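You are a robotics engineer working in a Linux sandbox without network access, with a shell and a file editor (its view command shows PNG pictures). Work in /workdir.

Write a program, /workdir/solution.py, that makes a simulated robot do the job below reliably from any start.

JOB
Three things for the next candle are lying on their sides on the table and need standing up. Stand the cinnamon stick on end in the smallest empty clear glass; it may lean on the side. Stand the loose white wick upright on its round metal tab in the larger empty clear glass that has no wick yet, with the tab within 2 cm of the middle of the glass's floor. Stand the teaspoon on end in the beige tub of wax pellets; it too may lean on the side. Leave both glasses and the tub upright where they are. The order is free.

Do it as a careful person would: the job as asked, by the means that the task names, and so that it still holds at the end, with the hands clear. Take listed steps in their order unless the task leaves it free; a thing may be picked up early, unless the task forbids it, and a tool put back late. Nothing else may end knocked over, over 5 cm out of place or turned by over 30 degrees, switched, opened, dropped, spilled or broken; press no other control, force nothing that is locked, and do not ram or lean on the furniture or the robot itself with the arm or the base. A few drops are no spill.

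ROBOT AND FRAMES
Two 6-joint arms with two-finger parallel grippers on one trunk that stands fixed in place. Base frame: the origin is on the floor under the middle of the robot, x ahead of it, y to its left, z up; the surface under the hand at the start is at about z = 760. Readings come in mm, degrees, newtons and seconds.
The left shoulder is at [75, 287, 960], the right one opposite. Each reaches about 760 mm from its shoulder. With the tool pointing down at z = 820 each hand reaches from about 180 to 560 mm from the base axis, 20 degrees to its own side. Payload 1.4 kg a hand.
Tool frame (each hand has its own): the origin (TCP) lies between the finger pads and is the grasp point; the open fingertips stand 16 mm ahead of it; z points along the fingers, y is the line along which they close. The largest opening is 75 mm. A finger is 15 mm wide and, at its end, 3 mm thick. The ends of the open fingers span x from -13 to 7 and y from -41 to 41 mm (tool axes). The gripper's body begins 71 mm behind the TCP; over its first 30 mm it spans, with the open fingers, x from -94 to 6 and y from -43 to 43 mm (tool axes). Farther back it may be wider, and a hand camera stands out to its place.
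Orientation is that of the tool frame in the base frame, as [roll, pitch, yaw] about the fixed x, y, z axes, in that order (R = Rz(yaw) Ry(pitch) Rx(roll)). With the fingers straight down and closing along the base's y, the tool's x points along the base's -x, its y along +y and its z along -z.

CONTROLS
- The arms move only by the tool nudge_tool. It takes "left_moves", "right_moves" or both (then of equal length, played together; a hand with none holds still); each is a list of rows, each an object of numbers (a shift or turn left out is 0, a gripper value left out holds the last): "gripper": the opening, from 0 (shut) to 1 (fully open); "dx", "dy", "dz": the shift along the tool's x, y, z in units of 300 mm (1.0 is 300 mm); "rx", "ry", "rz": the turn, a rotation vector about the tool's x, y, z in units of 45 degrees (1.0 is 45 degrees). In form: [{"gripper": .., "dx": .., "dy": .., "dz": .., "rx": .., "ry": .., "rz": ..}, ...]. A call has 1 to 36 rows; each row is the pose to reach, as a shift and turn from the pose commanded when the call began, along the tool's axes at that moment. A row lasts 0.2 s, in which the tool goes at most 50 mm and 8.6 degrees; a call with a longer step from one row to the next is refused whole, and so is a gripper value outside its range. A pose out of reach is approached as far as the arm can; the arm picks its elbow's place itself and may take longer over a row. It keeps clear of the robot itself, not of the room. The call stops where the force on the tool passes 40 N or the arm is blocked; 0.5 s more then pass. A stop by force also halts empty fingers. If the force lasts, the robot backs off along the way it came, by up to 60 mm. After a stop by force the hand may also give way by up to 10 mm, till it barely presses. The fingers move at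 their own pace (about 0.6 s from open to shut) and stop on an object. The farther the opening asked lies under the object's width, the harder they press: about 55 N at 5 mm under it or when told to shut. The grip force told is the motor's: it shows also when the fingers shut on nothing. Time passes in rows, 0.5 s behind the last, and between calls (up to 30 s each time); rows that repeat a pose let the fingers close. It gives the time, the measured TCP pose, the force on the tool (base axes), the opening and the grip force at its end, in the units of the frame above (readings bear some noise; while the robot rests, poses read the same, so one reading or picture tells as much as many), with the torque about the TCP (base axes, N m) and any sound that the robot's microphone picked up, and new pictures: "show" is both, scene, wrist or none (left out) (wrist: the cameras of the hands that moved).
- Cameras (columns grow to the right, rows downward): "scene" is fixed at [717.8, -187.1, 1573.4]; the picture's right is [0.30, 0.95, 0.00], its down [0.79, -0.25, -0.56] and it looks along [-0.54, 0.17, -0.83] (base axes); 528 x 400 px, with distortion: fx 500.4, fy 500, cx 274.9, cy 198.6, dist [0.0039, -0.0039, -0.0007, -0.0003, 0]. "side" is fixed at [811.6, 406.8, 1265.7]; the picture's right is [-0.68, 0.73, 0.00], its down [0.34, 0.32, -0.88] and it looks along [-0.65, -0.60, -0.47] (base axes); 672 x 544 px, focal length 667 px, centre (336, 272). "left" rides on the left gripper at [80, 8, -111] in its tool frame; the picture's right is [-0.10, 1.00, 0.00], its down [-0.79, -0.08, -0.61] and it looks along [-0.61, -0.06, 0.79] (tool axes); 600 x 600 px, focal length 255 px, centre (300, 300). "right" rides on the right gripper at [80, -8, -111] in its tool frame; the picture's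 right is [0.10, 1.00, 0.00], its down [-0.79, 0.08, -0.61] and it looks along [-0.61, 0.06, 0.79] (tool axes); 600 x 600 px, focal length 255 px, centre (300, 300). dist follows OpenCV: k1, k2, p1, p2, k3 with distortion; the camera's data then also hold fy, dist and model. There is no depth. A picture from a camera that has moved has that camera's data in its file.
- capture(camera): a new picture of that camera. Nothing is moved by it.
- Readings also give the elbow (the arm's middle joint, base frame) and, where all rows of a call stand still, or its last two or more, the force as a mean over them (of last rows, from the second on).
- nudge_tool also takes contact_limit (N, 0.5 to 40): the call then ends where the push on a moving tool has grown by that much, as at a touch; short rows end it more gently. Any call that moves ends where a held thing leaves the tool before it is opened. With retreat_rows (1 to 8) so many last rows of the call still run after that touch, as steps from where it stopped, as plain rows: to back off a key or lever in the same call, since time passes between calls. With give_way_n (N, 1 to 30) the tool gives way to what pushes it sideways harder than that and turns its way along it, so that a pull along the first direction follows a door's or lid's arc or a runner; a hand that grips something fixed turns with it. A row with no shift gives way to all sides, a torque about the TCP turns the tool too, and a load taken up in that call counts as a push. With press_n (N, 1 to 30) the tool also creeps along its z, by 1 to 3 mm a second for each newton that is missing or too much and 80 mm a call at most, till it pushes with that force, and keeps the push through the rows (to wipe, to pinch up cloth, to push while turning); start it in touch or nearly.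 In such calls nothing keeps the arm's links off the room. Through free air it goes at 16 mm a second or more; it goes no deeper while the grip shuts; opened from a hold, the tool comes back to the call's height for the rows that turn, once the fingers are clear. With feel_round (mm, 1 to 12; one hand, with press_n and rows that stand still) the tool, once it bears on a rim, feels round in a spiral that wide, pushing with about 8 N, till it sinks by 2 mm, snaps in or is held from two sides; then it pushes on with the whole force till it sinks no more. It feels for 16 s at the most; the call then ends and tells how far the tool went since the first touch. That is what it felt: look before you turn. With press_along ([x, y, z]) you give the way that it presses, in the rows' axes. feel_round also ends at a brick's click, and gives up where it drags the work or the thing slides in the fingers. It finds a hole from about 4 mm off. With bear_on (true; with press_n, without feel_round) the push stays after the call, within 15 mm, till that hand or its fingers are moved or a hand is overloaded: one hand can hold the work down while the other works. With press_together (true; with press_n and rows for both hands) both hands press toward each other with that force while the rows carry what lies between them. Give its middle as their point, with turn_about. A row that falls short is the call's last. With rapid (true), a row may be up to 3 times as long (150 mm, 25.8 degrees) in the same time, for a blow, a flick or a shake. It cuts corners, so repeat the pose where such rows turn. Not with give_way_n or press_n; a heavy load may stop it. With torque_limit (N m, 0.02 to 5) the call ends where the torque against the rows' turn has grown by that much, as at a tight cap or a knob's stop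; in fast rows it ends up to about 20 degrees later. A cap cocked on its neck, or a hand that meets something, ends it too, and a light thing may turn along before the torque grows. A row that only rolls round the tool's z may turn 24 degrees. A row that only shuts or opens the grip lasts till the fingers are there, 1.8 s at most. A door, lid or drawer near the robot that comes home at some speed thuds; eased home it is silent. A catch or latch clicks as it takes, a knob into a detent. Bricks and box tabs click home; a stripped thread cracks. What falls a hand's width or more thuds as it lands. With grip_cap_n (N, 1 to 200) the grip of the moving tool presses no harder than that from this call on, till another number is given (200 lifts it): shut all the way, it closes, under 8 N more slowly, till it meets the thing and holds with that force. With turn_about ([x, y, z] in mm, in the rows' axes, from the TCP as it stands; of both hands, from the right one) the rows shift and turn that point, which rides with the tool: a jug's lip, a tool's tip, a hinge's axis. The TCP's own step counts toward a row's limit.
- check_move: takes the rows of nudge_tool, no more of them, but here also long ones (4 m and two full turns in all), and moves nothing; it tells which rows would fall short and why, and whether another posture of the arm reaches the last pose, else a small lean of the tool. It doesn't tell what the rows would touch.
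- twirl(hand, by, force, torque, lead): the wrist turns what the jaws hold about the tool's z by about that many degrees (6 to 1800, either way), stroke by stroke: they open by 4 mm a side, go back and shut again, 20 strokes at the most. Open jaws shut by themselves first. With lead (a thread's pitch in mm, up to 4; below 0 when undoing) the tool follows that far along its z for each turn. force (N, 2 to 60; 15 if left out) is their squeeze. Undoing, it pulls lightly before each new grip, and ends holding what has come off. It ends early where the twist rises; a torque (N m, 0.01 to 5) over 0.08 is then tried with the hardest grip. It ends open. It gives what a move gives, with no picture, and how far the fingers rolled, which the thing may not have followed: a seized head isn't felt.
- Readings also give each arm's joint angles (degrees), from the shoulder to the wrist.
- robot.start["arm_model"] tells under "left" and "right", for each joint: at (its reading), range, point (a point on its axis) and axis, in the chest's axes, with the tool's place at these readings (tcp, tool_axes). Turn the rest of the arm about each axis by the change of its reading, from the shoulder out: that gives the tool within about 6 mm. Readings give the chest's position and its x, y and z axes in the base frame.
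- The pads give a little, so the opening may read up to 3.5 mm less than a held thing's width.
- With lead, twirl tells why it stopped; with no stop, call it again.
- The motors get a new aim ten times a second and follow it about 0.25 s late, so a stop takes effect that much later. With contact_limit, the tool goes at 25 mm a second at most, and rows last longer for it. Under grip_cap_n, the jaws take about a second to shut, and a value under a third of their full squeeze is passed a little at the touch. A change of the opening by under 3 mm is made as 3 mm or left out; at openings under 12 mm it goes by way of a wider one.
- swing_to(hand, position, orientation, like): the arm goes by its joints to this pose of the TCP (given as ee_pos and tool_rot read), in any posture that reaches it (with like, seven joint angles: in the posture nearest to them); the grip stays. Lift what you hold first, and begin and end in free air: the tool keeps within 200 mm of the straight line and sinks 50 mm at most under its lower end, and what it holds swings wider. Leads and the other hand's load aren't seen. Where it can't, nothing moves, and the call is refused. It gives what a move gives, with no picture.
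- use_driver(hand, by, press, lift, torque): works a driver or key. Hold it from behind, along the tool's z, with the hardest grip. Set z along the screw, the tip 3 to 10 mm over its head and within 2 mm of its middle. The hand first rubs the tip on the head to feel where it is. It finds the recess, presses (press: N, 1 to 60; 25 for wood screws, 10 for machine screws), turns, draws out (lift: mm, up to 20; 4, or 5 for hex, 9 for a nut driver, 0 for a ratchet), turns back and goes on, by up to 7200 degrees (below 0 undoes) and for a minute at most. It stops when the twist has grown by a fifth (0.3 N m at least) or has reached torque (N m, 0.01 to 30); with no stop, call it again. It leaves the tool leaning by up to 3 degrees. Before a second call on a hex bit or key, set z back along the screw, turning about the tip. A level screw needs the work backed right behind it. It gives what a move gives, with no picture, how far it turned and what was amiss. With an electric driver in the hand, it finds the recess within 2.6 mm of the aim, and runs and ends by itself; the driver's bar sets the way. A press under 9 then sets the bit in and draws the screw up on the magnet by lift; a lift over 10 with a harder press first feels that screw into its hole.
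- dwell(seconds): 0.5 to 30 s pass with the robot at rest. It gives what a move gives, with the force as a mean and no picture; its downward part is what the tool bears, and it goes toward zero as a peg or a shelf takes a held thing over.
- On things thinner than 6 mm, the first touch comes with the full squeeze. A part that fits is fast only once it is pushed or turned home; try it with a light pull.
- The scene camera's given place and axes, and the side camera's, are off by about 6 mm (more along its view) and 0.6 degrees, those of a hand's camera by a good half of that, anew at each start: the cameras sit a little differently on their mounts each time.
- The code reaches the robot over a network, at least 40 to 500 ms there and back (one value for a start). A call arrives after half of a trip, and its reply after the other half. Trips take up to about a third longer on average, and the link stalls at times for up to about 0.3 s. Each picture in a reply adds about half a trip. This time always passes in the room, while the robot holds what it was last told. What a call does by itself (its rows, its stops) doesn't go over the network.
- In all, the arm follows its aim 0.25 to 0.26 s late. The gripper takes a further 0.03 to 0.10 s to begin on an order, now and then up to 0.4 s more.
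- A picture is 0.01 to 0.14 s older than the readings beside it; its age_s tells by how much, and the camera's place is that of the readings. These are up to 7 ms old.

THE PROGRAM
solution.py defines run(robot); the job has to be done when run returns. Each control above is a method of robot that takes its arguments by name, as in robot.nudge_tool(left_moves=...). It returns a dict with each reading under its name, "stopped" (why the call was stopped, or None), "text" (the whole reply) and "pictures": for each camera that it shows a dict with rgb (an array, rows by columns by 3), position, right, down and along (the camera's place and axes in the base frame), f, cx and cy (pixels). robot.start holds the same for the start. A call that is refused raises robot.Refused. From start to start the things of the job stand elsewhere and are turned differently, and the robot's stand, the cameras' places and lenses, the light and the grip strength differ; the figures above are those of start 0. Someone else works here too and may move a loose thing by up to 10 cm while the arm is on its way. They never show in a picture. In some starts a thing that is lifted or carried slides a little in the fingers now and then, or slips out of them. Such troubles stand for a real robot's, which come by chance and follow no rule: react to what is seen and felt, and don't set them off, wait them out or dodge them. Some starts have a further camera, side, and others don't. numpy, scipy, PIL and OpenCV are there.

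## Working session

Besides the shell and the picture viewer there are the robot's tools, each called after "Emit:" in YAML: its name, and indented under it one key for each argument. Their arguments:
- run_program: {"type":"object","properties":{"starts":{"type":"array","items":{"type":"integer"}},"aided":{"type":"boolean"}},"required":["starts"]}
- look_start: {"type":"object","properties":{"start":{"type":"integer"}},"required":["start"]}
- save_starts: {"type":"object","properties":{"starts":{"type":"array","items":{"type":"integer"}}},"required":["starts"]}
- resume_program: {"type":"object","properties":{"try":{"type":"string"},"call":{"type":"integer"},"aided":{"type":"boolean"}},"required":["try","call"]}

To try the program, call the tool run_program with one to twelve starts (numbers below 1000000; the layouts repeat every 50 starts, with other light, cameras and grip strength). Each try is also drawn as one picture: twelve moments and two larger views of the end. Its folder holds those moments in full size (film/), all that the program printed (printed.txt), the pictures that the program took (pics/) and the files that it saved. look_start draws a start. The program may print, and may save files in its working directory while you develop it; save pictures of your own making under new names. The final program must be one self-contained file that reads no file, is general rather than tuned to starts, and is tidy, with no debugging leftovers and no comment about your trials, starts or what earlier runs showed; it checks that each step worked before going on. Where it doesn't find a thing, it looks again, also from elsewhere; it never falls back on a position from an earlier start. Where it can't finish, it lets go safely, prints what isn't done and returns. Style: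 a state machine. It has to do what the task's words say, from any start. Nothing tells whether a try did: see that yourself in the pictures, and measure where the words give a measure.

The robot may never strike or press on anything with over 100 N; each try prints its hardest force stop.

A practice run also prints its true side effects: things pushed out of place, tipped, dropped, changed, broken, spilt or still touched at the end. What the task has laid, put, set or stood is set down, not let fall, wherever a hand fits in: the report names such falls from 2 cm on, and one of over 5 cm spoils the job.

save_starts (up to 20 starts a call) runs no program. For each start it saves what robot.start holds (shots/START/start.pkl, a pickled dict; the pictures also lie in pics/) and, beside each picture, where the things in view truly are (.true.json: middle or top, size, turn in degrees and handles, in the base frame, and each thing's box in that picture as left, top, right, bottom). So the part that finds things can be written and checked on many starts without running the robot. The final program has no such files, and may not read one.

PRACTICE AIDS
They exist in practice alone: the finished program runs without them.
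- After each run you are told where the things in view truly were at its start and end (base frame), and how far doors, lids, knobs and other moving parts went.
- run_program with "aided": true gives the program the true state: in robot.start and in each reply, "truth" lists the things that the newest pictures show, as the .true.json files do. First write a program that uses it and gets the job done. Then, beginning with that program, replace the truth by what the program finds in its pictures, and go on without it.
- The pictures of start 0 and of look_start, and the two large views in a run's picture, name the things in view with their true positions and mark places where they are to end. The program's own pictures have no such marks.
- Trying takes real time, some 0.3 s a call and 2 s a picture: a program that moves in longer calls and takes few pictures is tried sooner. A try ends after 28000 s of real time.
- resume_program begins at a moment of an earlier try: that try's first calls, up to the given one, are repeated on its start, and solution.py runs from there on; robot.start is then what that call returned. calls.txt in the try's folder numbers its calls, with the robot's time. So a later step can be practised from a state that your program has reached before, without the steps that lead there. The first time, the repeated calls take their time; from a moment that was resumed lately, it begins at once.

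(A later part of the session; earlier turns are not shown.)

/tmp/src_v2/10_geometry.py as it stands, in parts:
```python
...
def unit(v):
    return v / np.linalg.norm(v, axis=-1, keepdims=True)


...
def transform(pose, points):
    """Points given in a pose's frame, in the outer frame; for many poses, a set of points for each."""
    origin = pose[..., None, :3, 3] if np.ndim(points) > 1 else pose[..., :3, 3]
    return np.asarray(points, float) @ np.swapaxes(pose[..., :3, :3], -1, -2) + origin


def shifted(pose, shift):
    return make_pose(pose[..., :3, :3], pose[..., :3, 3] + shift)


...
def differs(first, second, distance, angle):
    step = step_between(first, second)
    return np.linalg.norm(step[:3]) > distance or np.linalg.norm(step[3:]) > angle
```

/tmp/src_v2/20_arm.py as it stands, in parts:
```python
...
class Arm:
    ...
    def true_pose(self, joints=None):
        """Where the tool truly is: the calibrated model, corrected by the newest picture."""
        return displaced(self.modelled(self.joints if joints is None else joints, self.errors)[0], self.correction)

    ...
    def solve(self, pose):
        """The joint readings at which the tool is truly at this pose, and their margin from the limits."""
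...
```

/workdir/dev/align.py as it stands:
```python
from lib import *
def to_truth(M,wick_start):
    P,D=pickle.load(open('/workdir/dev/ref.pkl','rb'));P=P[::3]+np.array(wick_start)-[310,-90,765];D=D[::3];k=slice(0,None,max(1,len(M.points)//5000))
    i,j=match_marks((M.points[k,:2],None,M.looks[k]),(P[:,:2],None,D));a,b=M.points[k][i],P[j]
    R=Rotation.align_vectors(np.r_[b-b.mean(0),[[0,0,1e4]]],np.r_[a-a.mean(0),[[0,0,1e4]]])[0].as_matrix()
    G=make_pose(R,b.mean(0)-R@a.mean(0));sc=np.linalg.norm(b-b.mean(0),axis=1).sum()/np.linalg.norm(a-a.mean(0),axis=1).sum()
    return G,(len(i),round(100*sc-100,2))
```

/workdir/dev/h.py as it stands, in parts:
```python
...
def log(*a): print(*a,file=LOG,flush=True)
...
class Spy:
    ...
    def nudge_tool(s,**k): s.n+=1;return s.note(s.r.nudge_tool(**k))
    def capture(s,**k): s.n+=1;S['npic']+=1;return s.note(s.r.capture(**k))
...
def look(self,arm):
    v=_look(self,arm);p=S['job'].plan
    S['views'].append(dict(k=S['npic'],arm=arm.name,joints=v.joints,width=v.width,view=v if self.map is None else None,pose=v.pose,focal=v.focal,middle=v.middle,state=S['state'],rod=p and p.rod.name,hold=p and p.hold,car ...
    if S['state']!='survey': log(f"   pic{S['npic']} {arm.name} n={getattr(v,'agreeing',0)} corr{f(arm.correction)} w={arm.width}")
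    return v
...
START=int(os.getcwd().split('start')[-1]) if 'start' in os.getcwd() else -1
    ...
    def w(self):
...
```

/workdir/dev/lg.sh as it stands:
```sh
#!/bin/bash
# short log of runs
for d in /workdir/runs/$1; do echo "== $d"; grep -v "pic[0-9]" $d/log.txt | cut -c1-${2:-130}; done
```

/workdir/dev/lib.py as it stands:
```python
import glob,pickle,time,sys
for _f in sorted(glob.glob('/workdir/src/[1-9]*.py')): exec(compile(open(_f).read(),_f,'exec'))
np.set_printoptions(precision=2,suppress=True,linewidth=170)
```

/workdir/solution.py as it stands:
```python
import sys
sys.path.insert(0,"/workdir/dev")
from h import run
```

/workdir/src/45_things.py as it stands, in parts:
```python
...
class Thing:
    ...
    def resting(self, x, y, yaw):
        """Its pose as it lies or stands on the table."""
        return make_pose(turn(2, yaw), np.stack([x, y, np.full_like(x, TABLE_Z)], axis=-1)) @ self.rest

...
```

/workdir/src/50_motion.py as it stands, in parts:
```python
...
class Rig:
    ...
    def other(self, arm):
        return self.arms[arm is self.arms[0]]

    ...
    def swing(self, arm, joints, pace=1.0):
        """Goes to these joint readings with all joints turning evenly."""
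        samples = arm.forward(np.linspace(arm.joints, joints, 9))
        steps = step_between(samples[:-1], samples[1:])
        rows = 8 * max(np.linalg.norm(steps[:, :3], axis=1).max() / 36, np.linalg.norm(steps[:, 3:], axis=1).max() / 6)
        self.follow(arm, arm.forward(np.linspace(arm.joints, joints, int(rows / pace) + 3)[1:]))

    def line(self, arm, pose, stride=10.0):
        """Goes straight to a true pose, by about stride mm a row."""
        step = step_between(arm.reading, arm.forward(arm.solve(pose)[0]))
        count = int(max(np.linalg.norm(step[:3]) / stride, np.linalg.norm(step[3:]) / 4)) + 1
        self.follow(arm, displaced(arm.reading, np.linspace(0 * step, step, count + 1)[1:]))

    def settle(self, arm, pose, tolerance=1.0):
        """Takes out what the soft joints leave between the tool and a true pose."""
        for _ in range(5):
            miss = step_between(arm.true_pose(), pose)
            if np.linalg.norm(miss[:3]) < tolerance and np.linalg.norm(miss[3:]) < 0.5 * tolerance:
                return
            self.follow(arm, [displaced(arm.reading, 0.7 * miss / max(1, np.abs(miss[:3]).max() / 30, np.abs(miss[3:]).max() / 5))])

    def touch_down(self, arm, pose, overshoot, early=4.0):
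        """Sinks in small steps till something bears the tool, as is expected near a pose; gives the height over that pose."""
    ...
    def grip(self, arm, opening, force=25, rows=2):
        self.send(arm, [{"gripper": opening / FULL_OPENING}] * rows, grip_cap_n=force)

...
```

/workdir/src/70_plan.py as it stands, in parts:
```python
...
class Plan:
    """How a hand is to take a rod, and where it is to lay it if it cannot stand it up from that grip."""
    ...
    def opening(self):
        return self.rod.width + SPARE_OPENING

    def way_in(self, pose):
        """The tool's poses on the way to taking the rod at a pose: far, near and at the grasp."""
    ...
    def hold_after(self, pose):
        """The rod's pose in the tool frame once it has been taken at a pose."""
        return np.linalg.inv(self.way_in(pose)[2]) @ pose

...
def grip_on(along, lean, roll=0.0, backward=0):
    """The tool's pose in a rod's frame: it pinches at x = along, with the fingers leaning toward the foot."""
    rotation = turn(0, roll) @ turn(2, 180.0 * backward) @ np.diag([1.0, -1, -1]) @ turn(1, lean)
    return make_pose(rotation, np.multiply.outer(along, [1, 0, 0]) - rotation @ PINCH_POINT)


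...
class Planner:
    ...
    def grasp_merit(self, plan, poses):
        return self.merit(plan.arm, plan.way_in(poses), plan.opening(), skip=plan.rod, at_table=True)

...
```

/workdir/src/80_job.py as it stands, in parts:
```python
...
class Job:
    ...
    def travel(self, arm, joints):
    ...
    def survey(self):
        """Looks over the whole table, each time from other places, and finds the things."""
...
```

```bash
cd /workdir; for d in runs/01[23]_start*; do echo "$d: $(awk '/approach teaspoon/{p=1} /approach (wick|cinn)/{p=0} p' $d/log.txt | grep -E "approach|touch|MISHAP|in hand|SLID" | sed -E 's/.*approach teaspoon (left|right) lean ([-0-9]+) bearing [0-9.]+( lay)?.*/| \1 L\2\3/; s/ *touch ([-0-9.]+).*/t\1/; s/ *in hand (\[[^]]*\]).* w ([0-9.]+).*/w\2/; s/ *MISHAP.*(left the tool|come along|not where|not seen|get down).*/<\1>/; s/ *!!SLID.*/SLID/' | tr '\n' ' ')"; done
```

```text
runs/012_start22: | left L0 lay t-1.1 w6.5 t-0.2 | left L20 t-0.0 w8.1 SLID SLID t-2.0 
runs/012_start23: 
runs/012_start24: | left L20 t0.2 w7.9 SLID SLID t-2.9 
runs/012_start25: | left L20 t-0.3 w8.0 SLID SLID SLID t-2.1 
runs/012_start26: | left L25 t-0.5 w8.1 SLID SLID t-1.7 
runs/012_start27: | left L20 t0.5 w8.0 SLID SLID t-3.0 
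runs/012_start28: 
runs/012_start29: | right L10 t0.9 w0.0 <left the tool> | left L0 lay t-0.5 w5.8 t-0.0 | left L20 t0.4 w7.7 SLID SLID t-3.5 
runs/012_start30: | left L10 t0.5 w8.0 SLID t-1.6 
runs/012_start31: | left L-6 lay t-1.5 w6.5 t-1.2 
runs/012_start32: 
runs/012_start33: | left L-18 lay | left L10 t-0.0 w7.9 SLID SLID <left the tool> 
runs/013_start23: | left L-6 lay | left L20 t-0.8 w0.0 <left the tool> | left L20 t-0.7 w8.2 SLID SLID t-0.2    text: left hand out of reach, approached as far as the arm can: row 1 (row 1: the arm can't take that pose from this posture; short by 0.0 mm and 7.0 degrees) 
runs/013_start28: | right L0 lay t-0.5 w7.3 t-0.1 | left L15 t0.1 w0.0 <left the tool> | left L15 t-0.1 w7.8 SLID <left the tool> | right L0 lay t0.5 w6.7 t-2.0 | right L20 t0.4 w8.2 SLID <left the tool> | right L0 lay t-0.8 w6.2 t-0.3 | right L20 t0.2 w1.4 <come along> SLID t7.4 
runs/013_start31: | left L-18 lay t-1.2 w0.0 <come along> t-1.0 | left L-30 lay t-0.6 w5.9 t-0.0 | left L20 t-1.2 w8.1 t-2.2 
runs/013_start32: | left L10 t-0.4 w7.9 SLID t-2.5 
runs/013_start34: | left L0 lay t0.2 w6.6 t0.3 | left L20 t-0.1 w8.2 t-2.1 
runs/013_start35: 
runs/013_start36: | left L12 lay t-1.9 w5.1 SLID <left the tool> | left L-18 lay t-0.9 w6.7 t-1.0 | left L20 t-1.0 w0.0 <left the tool> | left L20 t-1.2 w0.0 <left the tool> | left L15 t-1.3 w0.0 <left the tool> 
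runs/013_start37: | left L20 t0.2 w8.1 t-2.0 
runs/013_start38: | left L20 t-0.1 w8.1 t-2.3    text: left hand out of reach, approached as far as the arm can: row 1 (row 1: the arm can't take that pose from this posture; short by 0.0 mm and 6.0 degrees) 
runs/013_start39: | left L20 t0.5 w0.0 <left the tool> | left L15 t0.6 w8.2 SLID SLID t-2.2 
runs/013_start40: | left L10 t-1.7 w8.0 SLID    MISHAP injected 
runs/013_start41: | left L20 t-0.0 w8.1 SLID t-1.7 
```

```bash
cd /workdir; ls runs/013_start36 runs/013_start36/film; sed -n 325,346p runs/013_start36/calls.txt | cut -c1-260; free -m; nproc
```

```text
runs/013_start36:
calls.txt
dev.pkl
film
film.png
log.txt
pics
printed.txt
solution.py

runs/013_start36/film:
00_0s.png
01_27s.png
02_59s.png
03_130s.png
04_162s.png
05_207s.png
06_265s.png
07_326s.png
08_402s.png
09_586s.png
10_728s.png
11_900s.png
325 606.0 s capture
326 609.0 s nudge_tool
327 609.1 s capture
328 611.7 s nudge_tool
329 612.8 s nudge_tool
330 613.8 s nudge_tool
331 614.9 s nudge_tool
332 615.9 s nudge_tool
333 617.0 s nudge_tool
334 618.2 s nudge_tool
335 619.5 s nudge_tool
336 620.7 s nudge_tool
337 622.0 s nudge_tool
338 623.2 s nudge_tool
339 624.5 s nudge_tool
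340 625.7 s nudge_tool
341 627.0 s nudge_tool
342 628.1 s nudge_tool
343 630.9 s nudge_tool
344 633.7 s nudge_tool
345 636.6 s nudge_tool
346 637.6 s nudge_tool
               total        used        free      shared  buff/cache   available
Mem:            3984         304        3744          13         118        3680
Swap:              0           0           0
2
```

```bash
cd /workdir; for s in 38 39 41 40; do bash dev/lg.sh 013_start$s 150 | grep -A14 "INJECTED" | grep -v "small gl\|larger g\|   tub " ; echo ======; done
```

```text
   INJECTED DROP (12, 0, 0, -50)
   !!SLID [62.1 3.1 35.2] hold [41.1 0.0 34.7] w 1.3 t 322.2 z 873.0 tilt 11
   !!SLID [77.8 11.1 84.8] hold [41.1 0.0 34.7] w 23.4 t 324.0 z 820.0 tilt 36
   MISHAP injected
324s c171 r10m recover 
326s c172 r10m survey 
   teaspoon 0.73 [263.2 243.6 767.0] err[0.2 1.3 0.0] tilt 90.0 yaw 87 | true 0 85.0 [760.0, 774.0]
   inside 0.81 n16 err[0.2 -1.7 -1.7] tilt 35.7 yaw 180 | true 36 -114.0 [765.0, 874.0]
   inside 0.43 n16 err[-144.8 312.6 -14.6] tilt 46.5 yaw -1 | true 36 -114.0 [765.0, 874.0]
   wick 0.81 [616.1 -150.5 818.3] err[0.2 -1.7 -1.7] tilt 35.7 yaw 180 | true 36 -114.0 [765.0, 874.0]
407s c210 r12m choose 
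407s c210 r12m approach teaspoon left lean 20 bearing 300.0
======
   INJECTED DROP (-12, 0, 0, -50)
   !!SLID [122.6 -8.4 30.6] hold [35.7 -0.0 37.8] w 23.0 t 288.0 z 818.0 tilt 38
   MISHAP injected
288s c158 r10m recover 
289s c159 r10m survey 
   teaspoon 0.86 [322.6 243.7 767.0] err[-1.2 2.5 0.0] tilt 90.0 yaw -73 | true 0 -73.0 [760.0, 774.0]
   inside 0.80 n16 err[1.5 -0.7 -1.0] tilt 38.0 yaw -42 | true 38 -52.0 [766.0, 870.0]
   inside 0.34 n16 err[-18.3 334.1 7.4] tilt 38.3 yaw 37 | true 38 -52.0 [766.0, 870.0]
   wick 0.80 [508.4 -132.9 817.0] err[1.5 -0.7 -1.0] tilt 38.0 yaw -42 | true 38 -52.0 [766.0, 870.0]
364s c197 r12m choose 
364s c197 r12m approach wick right lean 20 bearing 40.0
392s c203 r12m grasp 
======
   INJECTED DROP None
   !!SLID [102.7 -0.2 56.0] hold [25.9 0.0 27.1] w 38.9 t 166.1 z 809.0 tilt 91
   MISHAP injected
166s c67 r6m recover 
168s c68 r6m survey 
   teaspoon 0.86 [416.5 284.0 767.0] err[-0.8 1.3 0.0] tilt 90.0 yaw -66 | true 0 -67.0 [760.0, 774.0]
   wick 0.83 [408.5 13.1 765.0] err[-0.0 -1.6 0.0] tilt 93.3 yaw -89 | true 93 -90.0 [755.0, 774.0]
   inside 0.83 n16 err[-0.2 -0.1 0.8] tilt 5.1 yaw 135 | true 90 -30.0 [767.0, 851.0]
   inside 0.12 n16 err[92.3 -114.0 -8.3] tilt 34.9 yaw 42 | true 90 -30.0 [767.0, 851.0]
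   inside 0.49 n16 err[-61.9 149.7 16.7] tilt 66.8 yaw 164 | true 90 -30.0 [767.0, 851.0]
   cinnamon 0.83 [583.2 50.3 809.8] err[-0.2 -0.1 0.8] tilt 5.1 yaw 135 | true 90 -30.0 [767.0, 851.0]
255s c106 r8m choose 
--
   INJECTED DROP None
   text: heard: thud
   !!SLID [132.3 -3.0 83.4] hold [38.6 -0.0 37.6] w 23.2 t 342.3 z 827.0 tilt 1
   MISHAP injected
342s c144 r10m recover 
342s c144 r10m survey 
   teaspoon 0.86 [416.8 283.8 767.0] err[-0.5 1.1 0.0] tilt 90.0 yaw -66 | true 0 -67.0 [760.0, 774.0]
   inside 0.71 n16 err[1.5 -0.8 1.1] tilt 0.9 yaw 7 | true 1 -19.0 [767.0, 887.0]
   inside 0.34 n16 err[-167.8 279.0 1.8] tilt 53.2 yaw 32 | true 1 -19.0 [767.0, 887.0]
   wick 0.71 [665.3 -55.0 828.1] err[1.5 -0.8 1.1] tilt 0.9 yaw 7 | true 1 -19.0 [767.0, 887.0]
430s c182 r13m choose 
430s c182 r13m approach teaspoon left lean 20 bearing 310.0
======
   INJECTED DROP None
   !!SLID [120.0 0.4 38.4] hold [46.5 0.0 19.9] w 29.1 t 438.2 z 871.0 tilt 82
   MISHAP injected
438s c227 r13m recover 
438s c227 r13m survey 
   !!MOVED teaspoon [492.0, 146.0, 868.0] -> [494.0, 143.0, 867.0] 131.0 130.0 between 464.8 468.5
   !!MOVED teaspoon [494.0, 143.0, 867.0] -> [499.0, 138.0, 863.0] 130.0 133.0 between 468.5 476.0
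   !!MOVED teaspoon [499.0, 138.0, 863.0] -> [503.0, 135.0, 860.0] 133.0 134.0 between 476.0 480.2
   !!MOVED teaspoon [503.0, 135.0, 859.0] -> [509.0, 129.0, 848.0] 134.0 134.0 between 480.2 483.7
   inside 0.44 n16 err[-65.2 17.7 41.8] tilt 24.6 yaw 29 | true 30 134.0 [802.0, 884.0]
   teaspoon 0.44 REJ [445.4 147.7 884.8] err[-65.2 17.7 41.8] tilt 24.6 yaw 29 | true 30 134.0 [802.0, 884.0]
   teaspoon 0.38 REJ [723.5 355.2 767.0] err[213.0 225.2 -76.0] tilt 90.0 yaw 21 | true 30 134.0 [802.0, 884.0]
======
```

```bash
cd /workdir; cp solution.py dev/stub.py; cat > dev/e10.py <<'EOF'
import numpy as np
from scipy.spatial.transform import Rotation
def run(robot):
    def show(tag,r):
        t=r.get('truth');t=t['things'] if isinstance(t,dict) else t
        s=[x for x in t or [] if x['name']=='teaspoon']
        print(tag,r['clock'],'w',r['left_width'],'F',r['left_grasp_force'],'z',r['left_ee_pos'],r['left_wrist_force'],r['stopped'],s and (s[0]['centre'],s[0]['tilt'],s[0]['yaw']))
        return r
    r=show('start',robot.start)
    r=robot.capture(camera='left');print([x for x in (r['truth']['things'] if isinstance(r['truth'],dict) else r['truth']) if x['name']=='teaspoon'])
    try: robot.capture(camera='side')
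    except Exception as e: print(e)
    robot.capture(camera='left')
    r=show('grip',robot.nudge_tool(left_moves=[{'gripper':0}]*5,grip_cap_n=25))
    robot.capture(camera='left')
    R=Rotation.from_euler('xyz',r['left_tool_rot'],degrees=True).as_matrix()
    up=R.T@[0,0,1]
    for k in range(14):
        r=show(k,robot.nudge_tool(left_moves=[dict(zip(('dx','dy','dz'),(up*3/300).tolist()))]))
        if k in(4,8,13): robot.capture(camera='left')
EOF
echo 'import sys;sys.path.insert(0,"/workdir/dev")
from e10 import run' > solution.py
```

```text
(no output)
```

Emit:
resume_program:
  try: "013_start36"
  call: 342
  aided: true

```text
start 36: the program ran to its end; ended at 644 s after 22 calls; force stops 0; side effects: spoon is still touched; picture: runs/014_start36/film.png
truly, at the start (base frame, mm): cinnamon stick middle [283.0, 56.0, 765.0], turned 171.0 degrees; tabbed wick middle [310.0, -40.0, 765.0], turned -90.0 degrees; middle of the spare jar's floor top [422.0, -200.0, 767.0], turned 28.0 degrees; teaspoon middle [272.0, 234.0, 767.0], turned 158.0 degrees; spare jar middle [422.0, -200.0, 801.0], turned 28.0 degrees; wax pellet tub middle [430.0, 160.0, 804.0], turned -90.0 degrees; votive glass middle [454.0, 13.0, 791.0], turned -158.0 degrees; rosewood chopstick middle [552.0, 166.0, 843.0], turned 77.0 degrees; rose petal middle [479.0, 254.0, 763.0], turned 8.0 degrees; rose petal middle [494.0, 268.0, 763.0], turned 6.0 degrees; rose petal middle [515.0, 241.0, 763.0], turned -119.0 degrees; rose petal middle [512.0, 249.0, 763.0], turned 11.0 degrees; rose petal middle [507.0, 264.0, 762.0], turned -170.0 degrees; rose petal middle [521.0, 255.0, 763.0], turned -80.0 degrees; amber candle jar middle [559.0, 143.0, 817.0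], turned -90.0 degrees; rose petal middle [537.0, 248.0, 763.0], turned -57.0 degrees
truly, at the end (base frame, mm): cinnamon stick middle [457.0, 17.0, 809.0], turned -130.0 degrees; votive glass top [454.0, 13.0, 767.0], turned -158.0 degrees; tabbed wick middle [424.0, -202.0, 827.0], turned -75.0 degrees; middle of the spare jar's floor top [422.0, -200.0, 767.0], turned 28.0 degrees; teaspoon middle [299.0, 218.0, 799.0], turned 75.0 degrees; wax pellet tub middle [430.0, 160.0, 804.0], turned -90.0 degrees; rose petal middle [479.0, 254.0, 763.0], turned 8.0 degrees; votive glass middle [454.0, 13.0, 791.0], turned -158.0 degrees; rose petal middle [494.0, 268.0, 763.0], turned 6.0 degrees; rose petal middle [515.0, 241.0, 763.0], turned -119.0 degrees; rose petal middle [512.0, 249.0, 763.0], turned 11.0 degrees; rose petal middle [507.0, 264.0, 762.0], turned -170.0 degrees; rose petal middle [521.0, 255.0, 763.0], turned -80.0 degrees; rosewood chopstick middle [552.0, 166.0, 843.0], turned 77.0 degrees; rose petal middle [537.0, 248.0, 763.0], turned -57.0 degrees; spare jar middle [422.0, -200.0, 801.0], turned 28.0 degrees
start 628.1 w 28.7 F 0.1 z [295.9, 171.9, 781.2] [-0.4, -0.6, 4.3] None ([302.0, 214.0, 767.0], 0, 74.0)
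[{'name': 'teaspoon', 'centre': [302.0, 214.0, 767.0], 'size': [140.0, 29.0, 14.0], 'yaw': 74.0, 'tilt': 0, 'foot_top_z': [760.0, 774.0], 'handles': [[297.0, 195.0, 767.0]]}]
grip 631.6 w 8.0 F 37.8 z [293.0, 173.5, 780.8] [0.6, -2.1, 3.9] None ([302.0, 214.0, 767.0], 0, 74.0)
0 632.7 w 8.0 F 38.0 z [293.0, 173.8, 781.0] [1.3, -3.7, 0.0] None ([302.0, 214.0, 767.0], 0, 74.0)
1 633.6 w 8.0 F 37.8 z [292.9, 173.9, 781.0] [1.4, -3.4, -0.7] None ([302.0, 214.0, 767.0], 0, 74.0)
2 634.4 w 8.0 F 38.1 z [293.1, 174.8, 781.9] [1.3, -2.5, -2.1] None ([302.0, 215.0, 768.0], 0, 74.0)
3 635.3 w 8.0 F 38.0 z [292.4, 174.7, 785.2] [2.0, -2.3, -2.7] None ([302.0, 215.0, 771.0], 0, 74.0)
4 636.1 w 8.0 F 38.1 z [292.0, 175.6, 787.1] [0.4, -2.0, -2.2] None ([301.0, 216.0, 773.0], 0, 74.0)
5 637.2 w 8.0 F 37.7 z [290.5, 177.5, 789.4] [-0.3, -0.8, -4.0] None ([299.0, 218.0, 775.0], 1, 74.0)
6 638.0 w 8.0 F 38.0 z [289.9, 177.1, 792.7] [-1.1, 0.5, -2.3] None ([299.0, 218.0, 779.0], 1, 74.0)
7 638.9 w 8.0 F 37.9 z [289.8, 177.4, 795.7] [-0.5, 0.1, -2.3] None ([299.0, 219.0, 782.0], 1, 74.0)
8 639.7 w 8.0 F 37.6 z [290.2, 176.5, 798.8] [0.9, -0.3, -1.8] None ([299.0, 218.0, 785.0], 1, 74.0)
9 640.8 w 8.0 F 37.8 z [290.2, 176.9, 801.8] [-0.4, 0.2, -2.4] None ([299.0, 218.0, 788.0], 1, 74.0)
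10 641.6 w 8.0 F 38.4 z [290.1, 177.3, 804.1] [-0.5, -0.7, -2.5] None ([299.0, 218.0, 790.0], 1, 75.0)
11 642.5 w 8.0 F 38.1 z [290.3, 177.0, 807.8] [0.7, 0.1, -2.4] None ([299.0, 218.0, 794.0], 1, 75.0)
12 643.3 w 8.0 F 37.9 z [290.1, 177.1, 810.0] [-0.8, 0.4, -2.5] None ([299.0, 218.0, 796.0], 1, 75.0)
13 644.1 w 8.0 F 37.6 z [290.1, 177.3, 813.3] [0.1, -0.8, -1.7] None ([299.0, 218.0, 799.0], 1, 75.0)
```

```bash
cd /workdir
cat > dev/e10.py <<'EOF'
import numpy as np
from scipy.spatial.transform import Rotation
def run(robot):
    def show(tag,r):
        t=r.get('truth');t=t['things'] if isinstance(t,dict) else t
        s=[x for x in t or [] if x['name']=='teaspoon']
        print(tag,r['clock'],'w',r['left_width'],'F',r['left_grasp_force'],'z',r['left_ee_pos'],r['left_wrist_force'],r['stopped'],s and (s[0]['centre'],s[0]['tilt'],s[0]['yaw']))
        return r
    r=show('start',robot.start)
    r=show('grip',robot.nudge_tool(left_moves=[{'gripper':0}]*5,grip_cap_n=25))
    R=Rotation.from_euler('xyz',r['left_tool_rot'],degrees=True).as_matrix()
    up=R.T@[0,0,1]
    r=show('lift',robot.nudge_tool(left_moves=[dict(zip(('dx','dy','dz'),(up*10*k/300).tolist())) for k in range(1,12)]))
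    for k in range(4):
        r=show(k,robot.dwell(seconds=2))
    robot.capture(camera='left')
EOF
```

```text
(no output)
```

Emit:
resume_program:
  try: "013_start36"
  call: 342
  aided: true

```text
start 36: the program ran to its end; ended at 645 s after 7 calls; force stops 0; side effects: spoon is still touched; picture: runs/015_start36/film.png
truly, at the start (base frame, mm): cinnamon stick middle [283.0, 56.0, 765.0], turned 171.0 degrees; tabbed wick middle [310.0, -40.0, 765.0], turned -90.0 degrees; middle of the spare jar's floor top [422.0, -200.0, 767.0], turned 28.0 degrees; teaspoon middle [272.0, 234.0, 767.0], turned 158.0 degrees; spare jar middle [422.0, -200.0, 801.0], turned 28.0 degrees; wax pellet tub middle [430.0, 160.0, 804.0], turned -90.0 degrees; votive glass middle [454.0, 13.0, 791.0], turned -158.0 degrees; rosewood chopstick middle [552.0, 166.0, 843.0], turned 77.0 degrees; rose petal middle [479.0, 254.0, 763.0], turned 8.0 degrees; rose petal middle [494.0, 268.0, 763.0], turned 6.0 degrees; rose petal middle [515.0, 241.0, 763.0], turned -119.0 degrees; rose petal middle [512.0, 249.0, 763.0], turned 11.0 degrees; rose petal middle [507.0, 264.0, 762.0], turned -170.0 degrees; rose petal middle [521.0, 255.0, 763.0], turned -80.0 degrees; amber candle jar middle [559.0, 143.0, 817.0], turned -90.0 degrees; rose petal middle [537.0, 248.0, 763.0], turned -57.0 degrees
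truly, at the end (base frame, mm): cinnamon stick middle [457.0, 17.0, 809.0], turned -130.0 degrees; votive glass top [454.0, 13.0, 767.0], turned -158.0 degrees; tabbed wick middle [424.0, -202.0, 827.0], turned -75.0 degrees; middle of the spare jar's floor top [422.0, -200.0, 767.0], turned 28.0 degrees; teaspoon middle [301.0, 217.0, 868.0], turned 74.0 degrees; wax pellet tub middle [430.0, 160.0, 804.0], turned -90.0 degrees; rose petal middle [479.0, 254.0, 763.0], turned 8.0 degrees; votive glass middle [454.0, 13.0, 791.0], turned -158.0 degrees; rose petal middle [494.0, 268.0, 763.0], turned 6.0 degrees; rosewood chopstick middle [552.0, 166.0, 843.0], turned 77.0 degrees; rose petal middle [515.0, 241.0, 763.0], turned -119.0 degrees; rose petal middle [512.0, 249.0, 763.0], turned 11.0 degrees; rose petal middle [507.0, 264.0, 762.0], turned -170.0 degrees; rose petal middle [515.0, 263.0, 762.0], turned -54.0 degrees; spare jar middle [422.0, -200.0, 801.0], turned 28.0 degrees; rose petal middle [521.0, 255.0, 763.0], turned -80.0 degrees
start 628.1 w 28.7 F 0.1 z [295.9, 171.9, 781.2] [-0.4, -0.6, 4.3] None ([302.0, 214.0, 767.0], 0, 74.0)
grip 630.9 w 8.0 F 38.4 z [293.1, 174.1, 780.9] [-0.6, -1.8, 2.7] None ([302.0, 215.0, 767.0], 0, 74.0)
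lift 633.8 w 8.0 F 38.6 z [291.7, 176.7, 881.7] [1.0, -1.1, -3.0] None ([300.0, 217.0, 868.0], 1, 74.0)
0 636.4 w 8.0 F 38.2 z [291.9, 176.8, 881.7] [0.2, 0.8, -2.0] None ([300.0, 217.0, 868.0], 1, 74.0)
1 639.1 w 8.0 F 38.5 z [292.0, 176.7, 881.8] [-0.3, 0.0, -2.6] None ([300.0, 217.0, 868.0], 1, 74.0)
2 641.7 w 8.0 F 38.4 z [292.0, 176.7, 881.9] [-0.6, -0.5, -1.5] None ([301.0, 217.0, 868.0], 1, 74.0)
3 644.4 w 8.0 F 38.9 z [292.1, 176.6, 882.0] [0.3, -0.6, -2.3] None ([301.0, 217.0, 868.0], 1, 74.0)
```

```bash
cd /workdir
cat > dev/e10.py <<'EOF'
def run(robot):
    r=robot.start;t=r.get('truth');t=t['things'] if isinstance(t,dict) else t
    print(r['text'][:900]);print([x for x in t or [] if x['name']=='teaspoon'])
EOF
grep -n "pic" runs/013_start36/log.txt | sed -n 20,40p
```

```text
87:   pic36 left n=327 corr[-0.6 -0.3 -0.2 -0.1 -0.2 -0.1] w=28.3
89:   pic37 left n=305 corr[-1.6 0.1 -0.0 -0.1 -0.3 -0.1] w=28.3
109:   pic54 left n=384 corr[-1.0 0.9 0.2 0.0 0.0 0.2] w=29.0
111:   pic55 left n=228 corr[-2.1 1.7 0.6 0.0 0.0 0.3] w=29.0
119:   pic56 left n=59 corr[-1.5 1.4 0.0 -0.1 0.2 -0.0] w=28.7
123:   pic57 left n=154 corr[-0.9 0.9 -0.1 -0.2 -0.1 0.2] w=28.7
125:   pic58 left n=87 corr[-1.9 0.5 0.4 -0.2 -0.1 -0.1] w=28.7
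144:   pic75 left n=182 corr[-0.9 0.9 -0.1 -0.3 -0.1 0.3] w=29.0
146:   pic76 left n=112 corr[-1.3 1.5 0.2 -0.2 -0.1 0.2] w=29.0
165:   pic93 left n=163 corr[-0.6 0.9 0.2 -0.2 -0.0 0.3] w=29.0
167:   pic94 left n=107 corr[-1.4 1.7 0.4 -0.1 -0.1 0.2] w=29.0
```

Emit:
resume_program:
  try: "013_start36"
  call: 344
  aided: true

```text
start 36: the program ran to its end; ended at 635 s after 0 calls; force stops 0; side effects: none; picture: runs/016_start36/film.png
truly, at the start (base frame, mm): cinnamon stick middle [283.0, 56.0, 765.0], turned 171.0 degrees; tabbed wick middle [310.0, -40.0, 765.0], turned -90.0 degrees; middle of the spare jar's floor top [422.0, -200.0, 767.0], turned 28.0 degrees; teaspoon middle [272.0, 234.0, 767.0], turned 158.0 degrees; spare jar middle [422.0, -200.0, 801.0], turned 28.0 degrees; wax pellet tub middle [430.0, 160.0, 804.0], turned -90.0 degrees; votive glass middle [454.0, 13.0, 791.0], turned -158.0 degrees; rosewood chopstick middle [552.0, 166.0, 843.0], turned 77.0 degrees; rose petal middle [479.0, 254.0, 763.0], turned 8.0 degrees; rose petal middle [494.0, 268.0, 763.0], turned 6.0 degrees; rose petal middle [515.0, 241.0, 763.0], turned -119.0 degrees; rose petal middle [512.0, 249.0, 763.0], turned 11.0 degrees; rose petal middle [507.0, 264.0, 762.0], turned -170.0 degrees; rose petal middle [521.0, 255.0, 763.0], turned -80.0 degrees; amber candle jar middle [559.0, 143.0, 817.0], turned -90.0 degrees; rose petal middle [537.0, 248.0, 763.0], turned -57.0 degrees
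truly, at the end (base frame, mm): cinnamon stick middle [457.0, 17.0, 809.0], turned -130.0 degrees; votive glass top [454.0, 13.0, 767.0], turned -158.0 degrees; tabbed wick middle [424.0, -202.0, 827.0], turned -75.0 degrees; teaspoon middle [285.0, 146.0, 767.0], turned 78.0 degrees; wax tub top [430.0, 160.0, 764.0], turned -90.0 degrees; wax pellet tub middle [430.0, 160.0, 804.0], turned -90.0 degrees; rose petal middle [479.0, 254.0, 763.0], turned 8.0 degrees; votive glass middle [454.0, 13.0, 791.0], turned -158.0 degrees; rose petal middle [494.0, 268.0, 763.0], turned 6.0 degrees; rosewood chopstick middle [552.0, 166.0, 843.0], turned 77.0 degrees; rose petal middle [515.0, 241.0, 763.0], turned -119.0 degrees; rose petal middle [512.0, 249.0, 763.0], turned 11.0 degrees; rose petal middle [507.0, 264.0, 762.0], turned -170.0 degrees; rose petal middle [521.0, 255.0, 763.0], turned -80.0 degrees; spare jar middle [422.0, -200.0, 801.0], turned 28.0 degrees; rose petal middle [537.0, 248.0, 763.0], turned -57.0 degrees
clock: 634.6
left_ee_pos: [294.4, 176.1, 883.3]
left_tool_rot: [-175.4, -22.3, 73.7]
left_wrist_force: [-0.4, 0.3, -0.3]
left_moment: [-0.01, -0.01, -0.01]
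left_width: 0.0
left_grasp_force: 28.1
left_joint angles: [46.2, 20.2, 0.0, 111.1, 64.3, 106.7, -56.9]
left_elbow: [136.9, 219.9, 1208.0]
right_ee_pos: [370.1, -297.5, 1042.6]
right_tool_rot: [179.6, 19.4, -179.9]
right_wrist_force: [-0.1, 0.1, 0.4]
right_moment: [0.03, -0.01, 0.02]
right_width: 0.0
right_grasp_force: 21.7
right_joint angles: [0.3, 1.4, 0.0, 88.6, 70.6, 89.7, 0.2]
right_elbow: [87.0, -299.9, 1224.0]
left joints allow a turn about the tool's z of: [60.0, -180.0]
chest position: [0.2, -0.0, 960.1]
chest axes: [[1.0, 0.0, 0.0], [0.0, 1.0, 0.0], [0.0, 0.0, 1.0]]
stopped in row 13 (left hand): the held thing left the tool; the commanded pose is now the measured one
[{'name': 'teaspoon', 'centre': [285.0, 146.0, 767.0], 'size': [140.0, 29.0, 14.0], 'yaw': 78.0, 'tilt': 13, 'foot_top_z': [757.0, 778.0], 'handles': [[281.0, 127.0, 767.0]]}]
```

```bash
cd /workdir
echo '{}' > dev/inject.txt
cat > dev/e11.py <<'EOF'
"""repeated spoon lifts with different grips"""
import sys;sys.path.insert(0,'/workdir/dev')
from h import *
import h
def spoon_truth():
    t=S['truth'].get('teaspoon');return t
def run(robot):
    spy=Spy(robot);w=S['truth'].get('tabbed wick');S['wick0']=w and w['centre'];S['job']=job=Job(spy)
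    job.survey();rig=job.rig;rod=job.rods[2];home=rod.pose.copy();out=[]
    for i in range(12):
        force=(25,60)[(i+START)%2];along=(-50,-33)[((i+START)//2)%2]
        t=spoon_truth()
        if t is None or t['t']<S['clock']-0.01 and i: out.append('lost');break
        if i:
            c=transform(S['GI'],t['centre']);d=S['GI'][:3,:3]@unit(np.subtract(t['centre'],t['handles'][0]));rod.pose=rod.resting(c[0],c[1],np.degrees(np.arctan2(d[1],d[0])))
        best=None
        for arm,lean in product(rig.arms,range(-25,26,5)):
            p=Plan(arm,rod,grip_on(along,lean));m=job.planner.grasp_merit(p,rod.pose[None])[0]
            if m>0 and (best is None or min(m,5)-abs(lean-20)/3>best[0]): best=min(m,5)-abs(lean-20)/3,p,lean
        if best is None: out.append('noplan');break
        _,plan,lean=best;job.plan=plan;arm=plan.arm;tilt0=t['tilt'];stage='';tag=f'F{force} a{along} L{lean} r{tilt0}'
        log('TRIAL',tag)
        try:
            job.travel(rig.other(arm),PARKED);rig.grip(arm,plan.opening())
            far,near,grasp=plan.way_in(rod.pose);job.travel(arm,arm.solve(far)[0]);rig.look(arm)
            t=spoon_truth();c=transform(S['GI'],t['centre']);d=S['GI'][:3,:3]@unit(np.subtract(t['centre'],t['handles'][0]));now=rod.resting(c[0],c[1],np.degrees(np.arctan2(d[1],d[0])))
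            if differs(now,rod.pose,10,10): out.append('moved');continue
            ready=shifted(grasp,8*UP);rig.line(arm,ready);rig.settle(arm,ready);rig.touch_down(arm,grasp,overshoot=4)
            rig.grip(arm,0,force=force,rows=5);w0=arm.width;r0=spoon_truth()['tilt'];tag+=f' w{w0} r{r0}'
            plan.hold=plan.hold_after(rod.pose);stage='lift';lifted=shifted(grasp,LIFT*UP);rig.line(arm,lifted);rig.settle(arm,lifted,tolerance=6)
            tag+=f" ^{spoon_truth()['tilt']}";stage='swing';j0=arm.joints.copy();j1=np.clip(j0+[0,-10,-15,-15,0,0],JOINT_LOW+5,JOINT_HIGH-5)
            rig.swing(arm,j1);rig.swing(arm,j0);tag+=f" ^{spoon_truth()['tilt']} w{arm.width}";stage='down'
            rig.line(arm,shifted(grasp,10*UP));rig.settle(arm,shifted(grasp,10*UP),tolerance=2);rig.touch_down(arm,grasp,overshoot=0,early=8)
            plan.hold=None;rig.grip(arm,plan.opening(),rows=4);rig.line(arm,far);tag+=' ok'
        except Mishap as e:
            tag+=f' SLIP {stage} {str(e)[13:32]}';plan.hold=None
            T=arm.true_pose();rig.line(arm,shifted(T,max(0,900-T[2,3])*UP));rig.look(arm)
        out.append(tag);log('RESULT',tag)
    print('\n'.join(out))
EOF
echo 'import sys;sys.path.insert(0,"/workdir/dev")
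from e11 import run' > solution.py; python3 -c "
import os;os.chdir('/tmp');import sys;sys.path.insert(0,'/workdir/dev');import e11"
```

```text
(no output)
```

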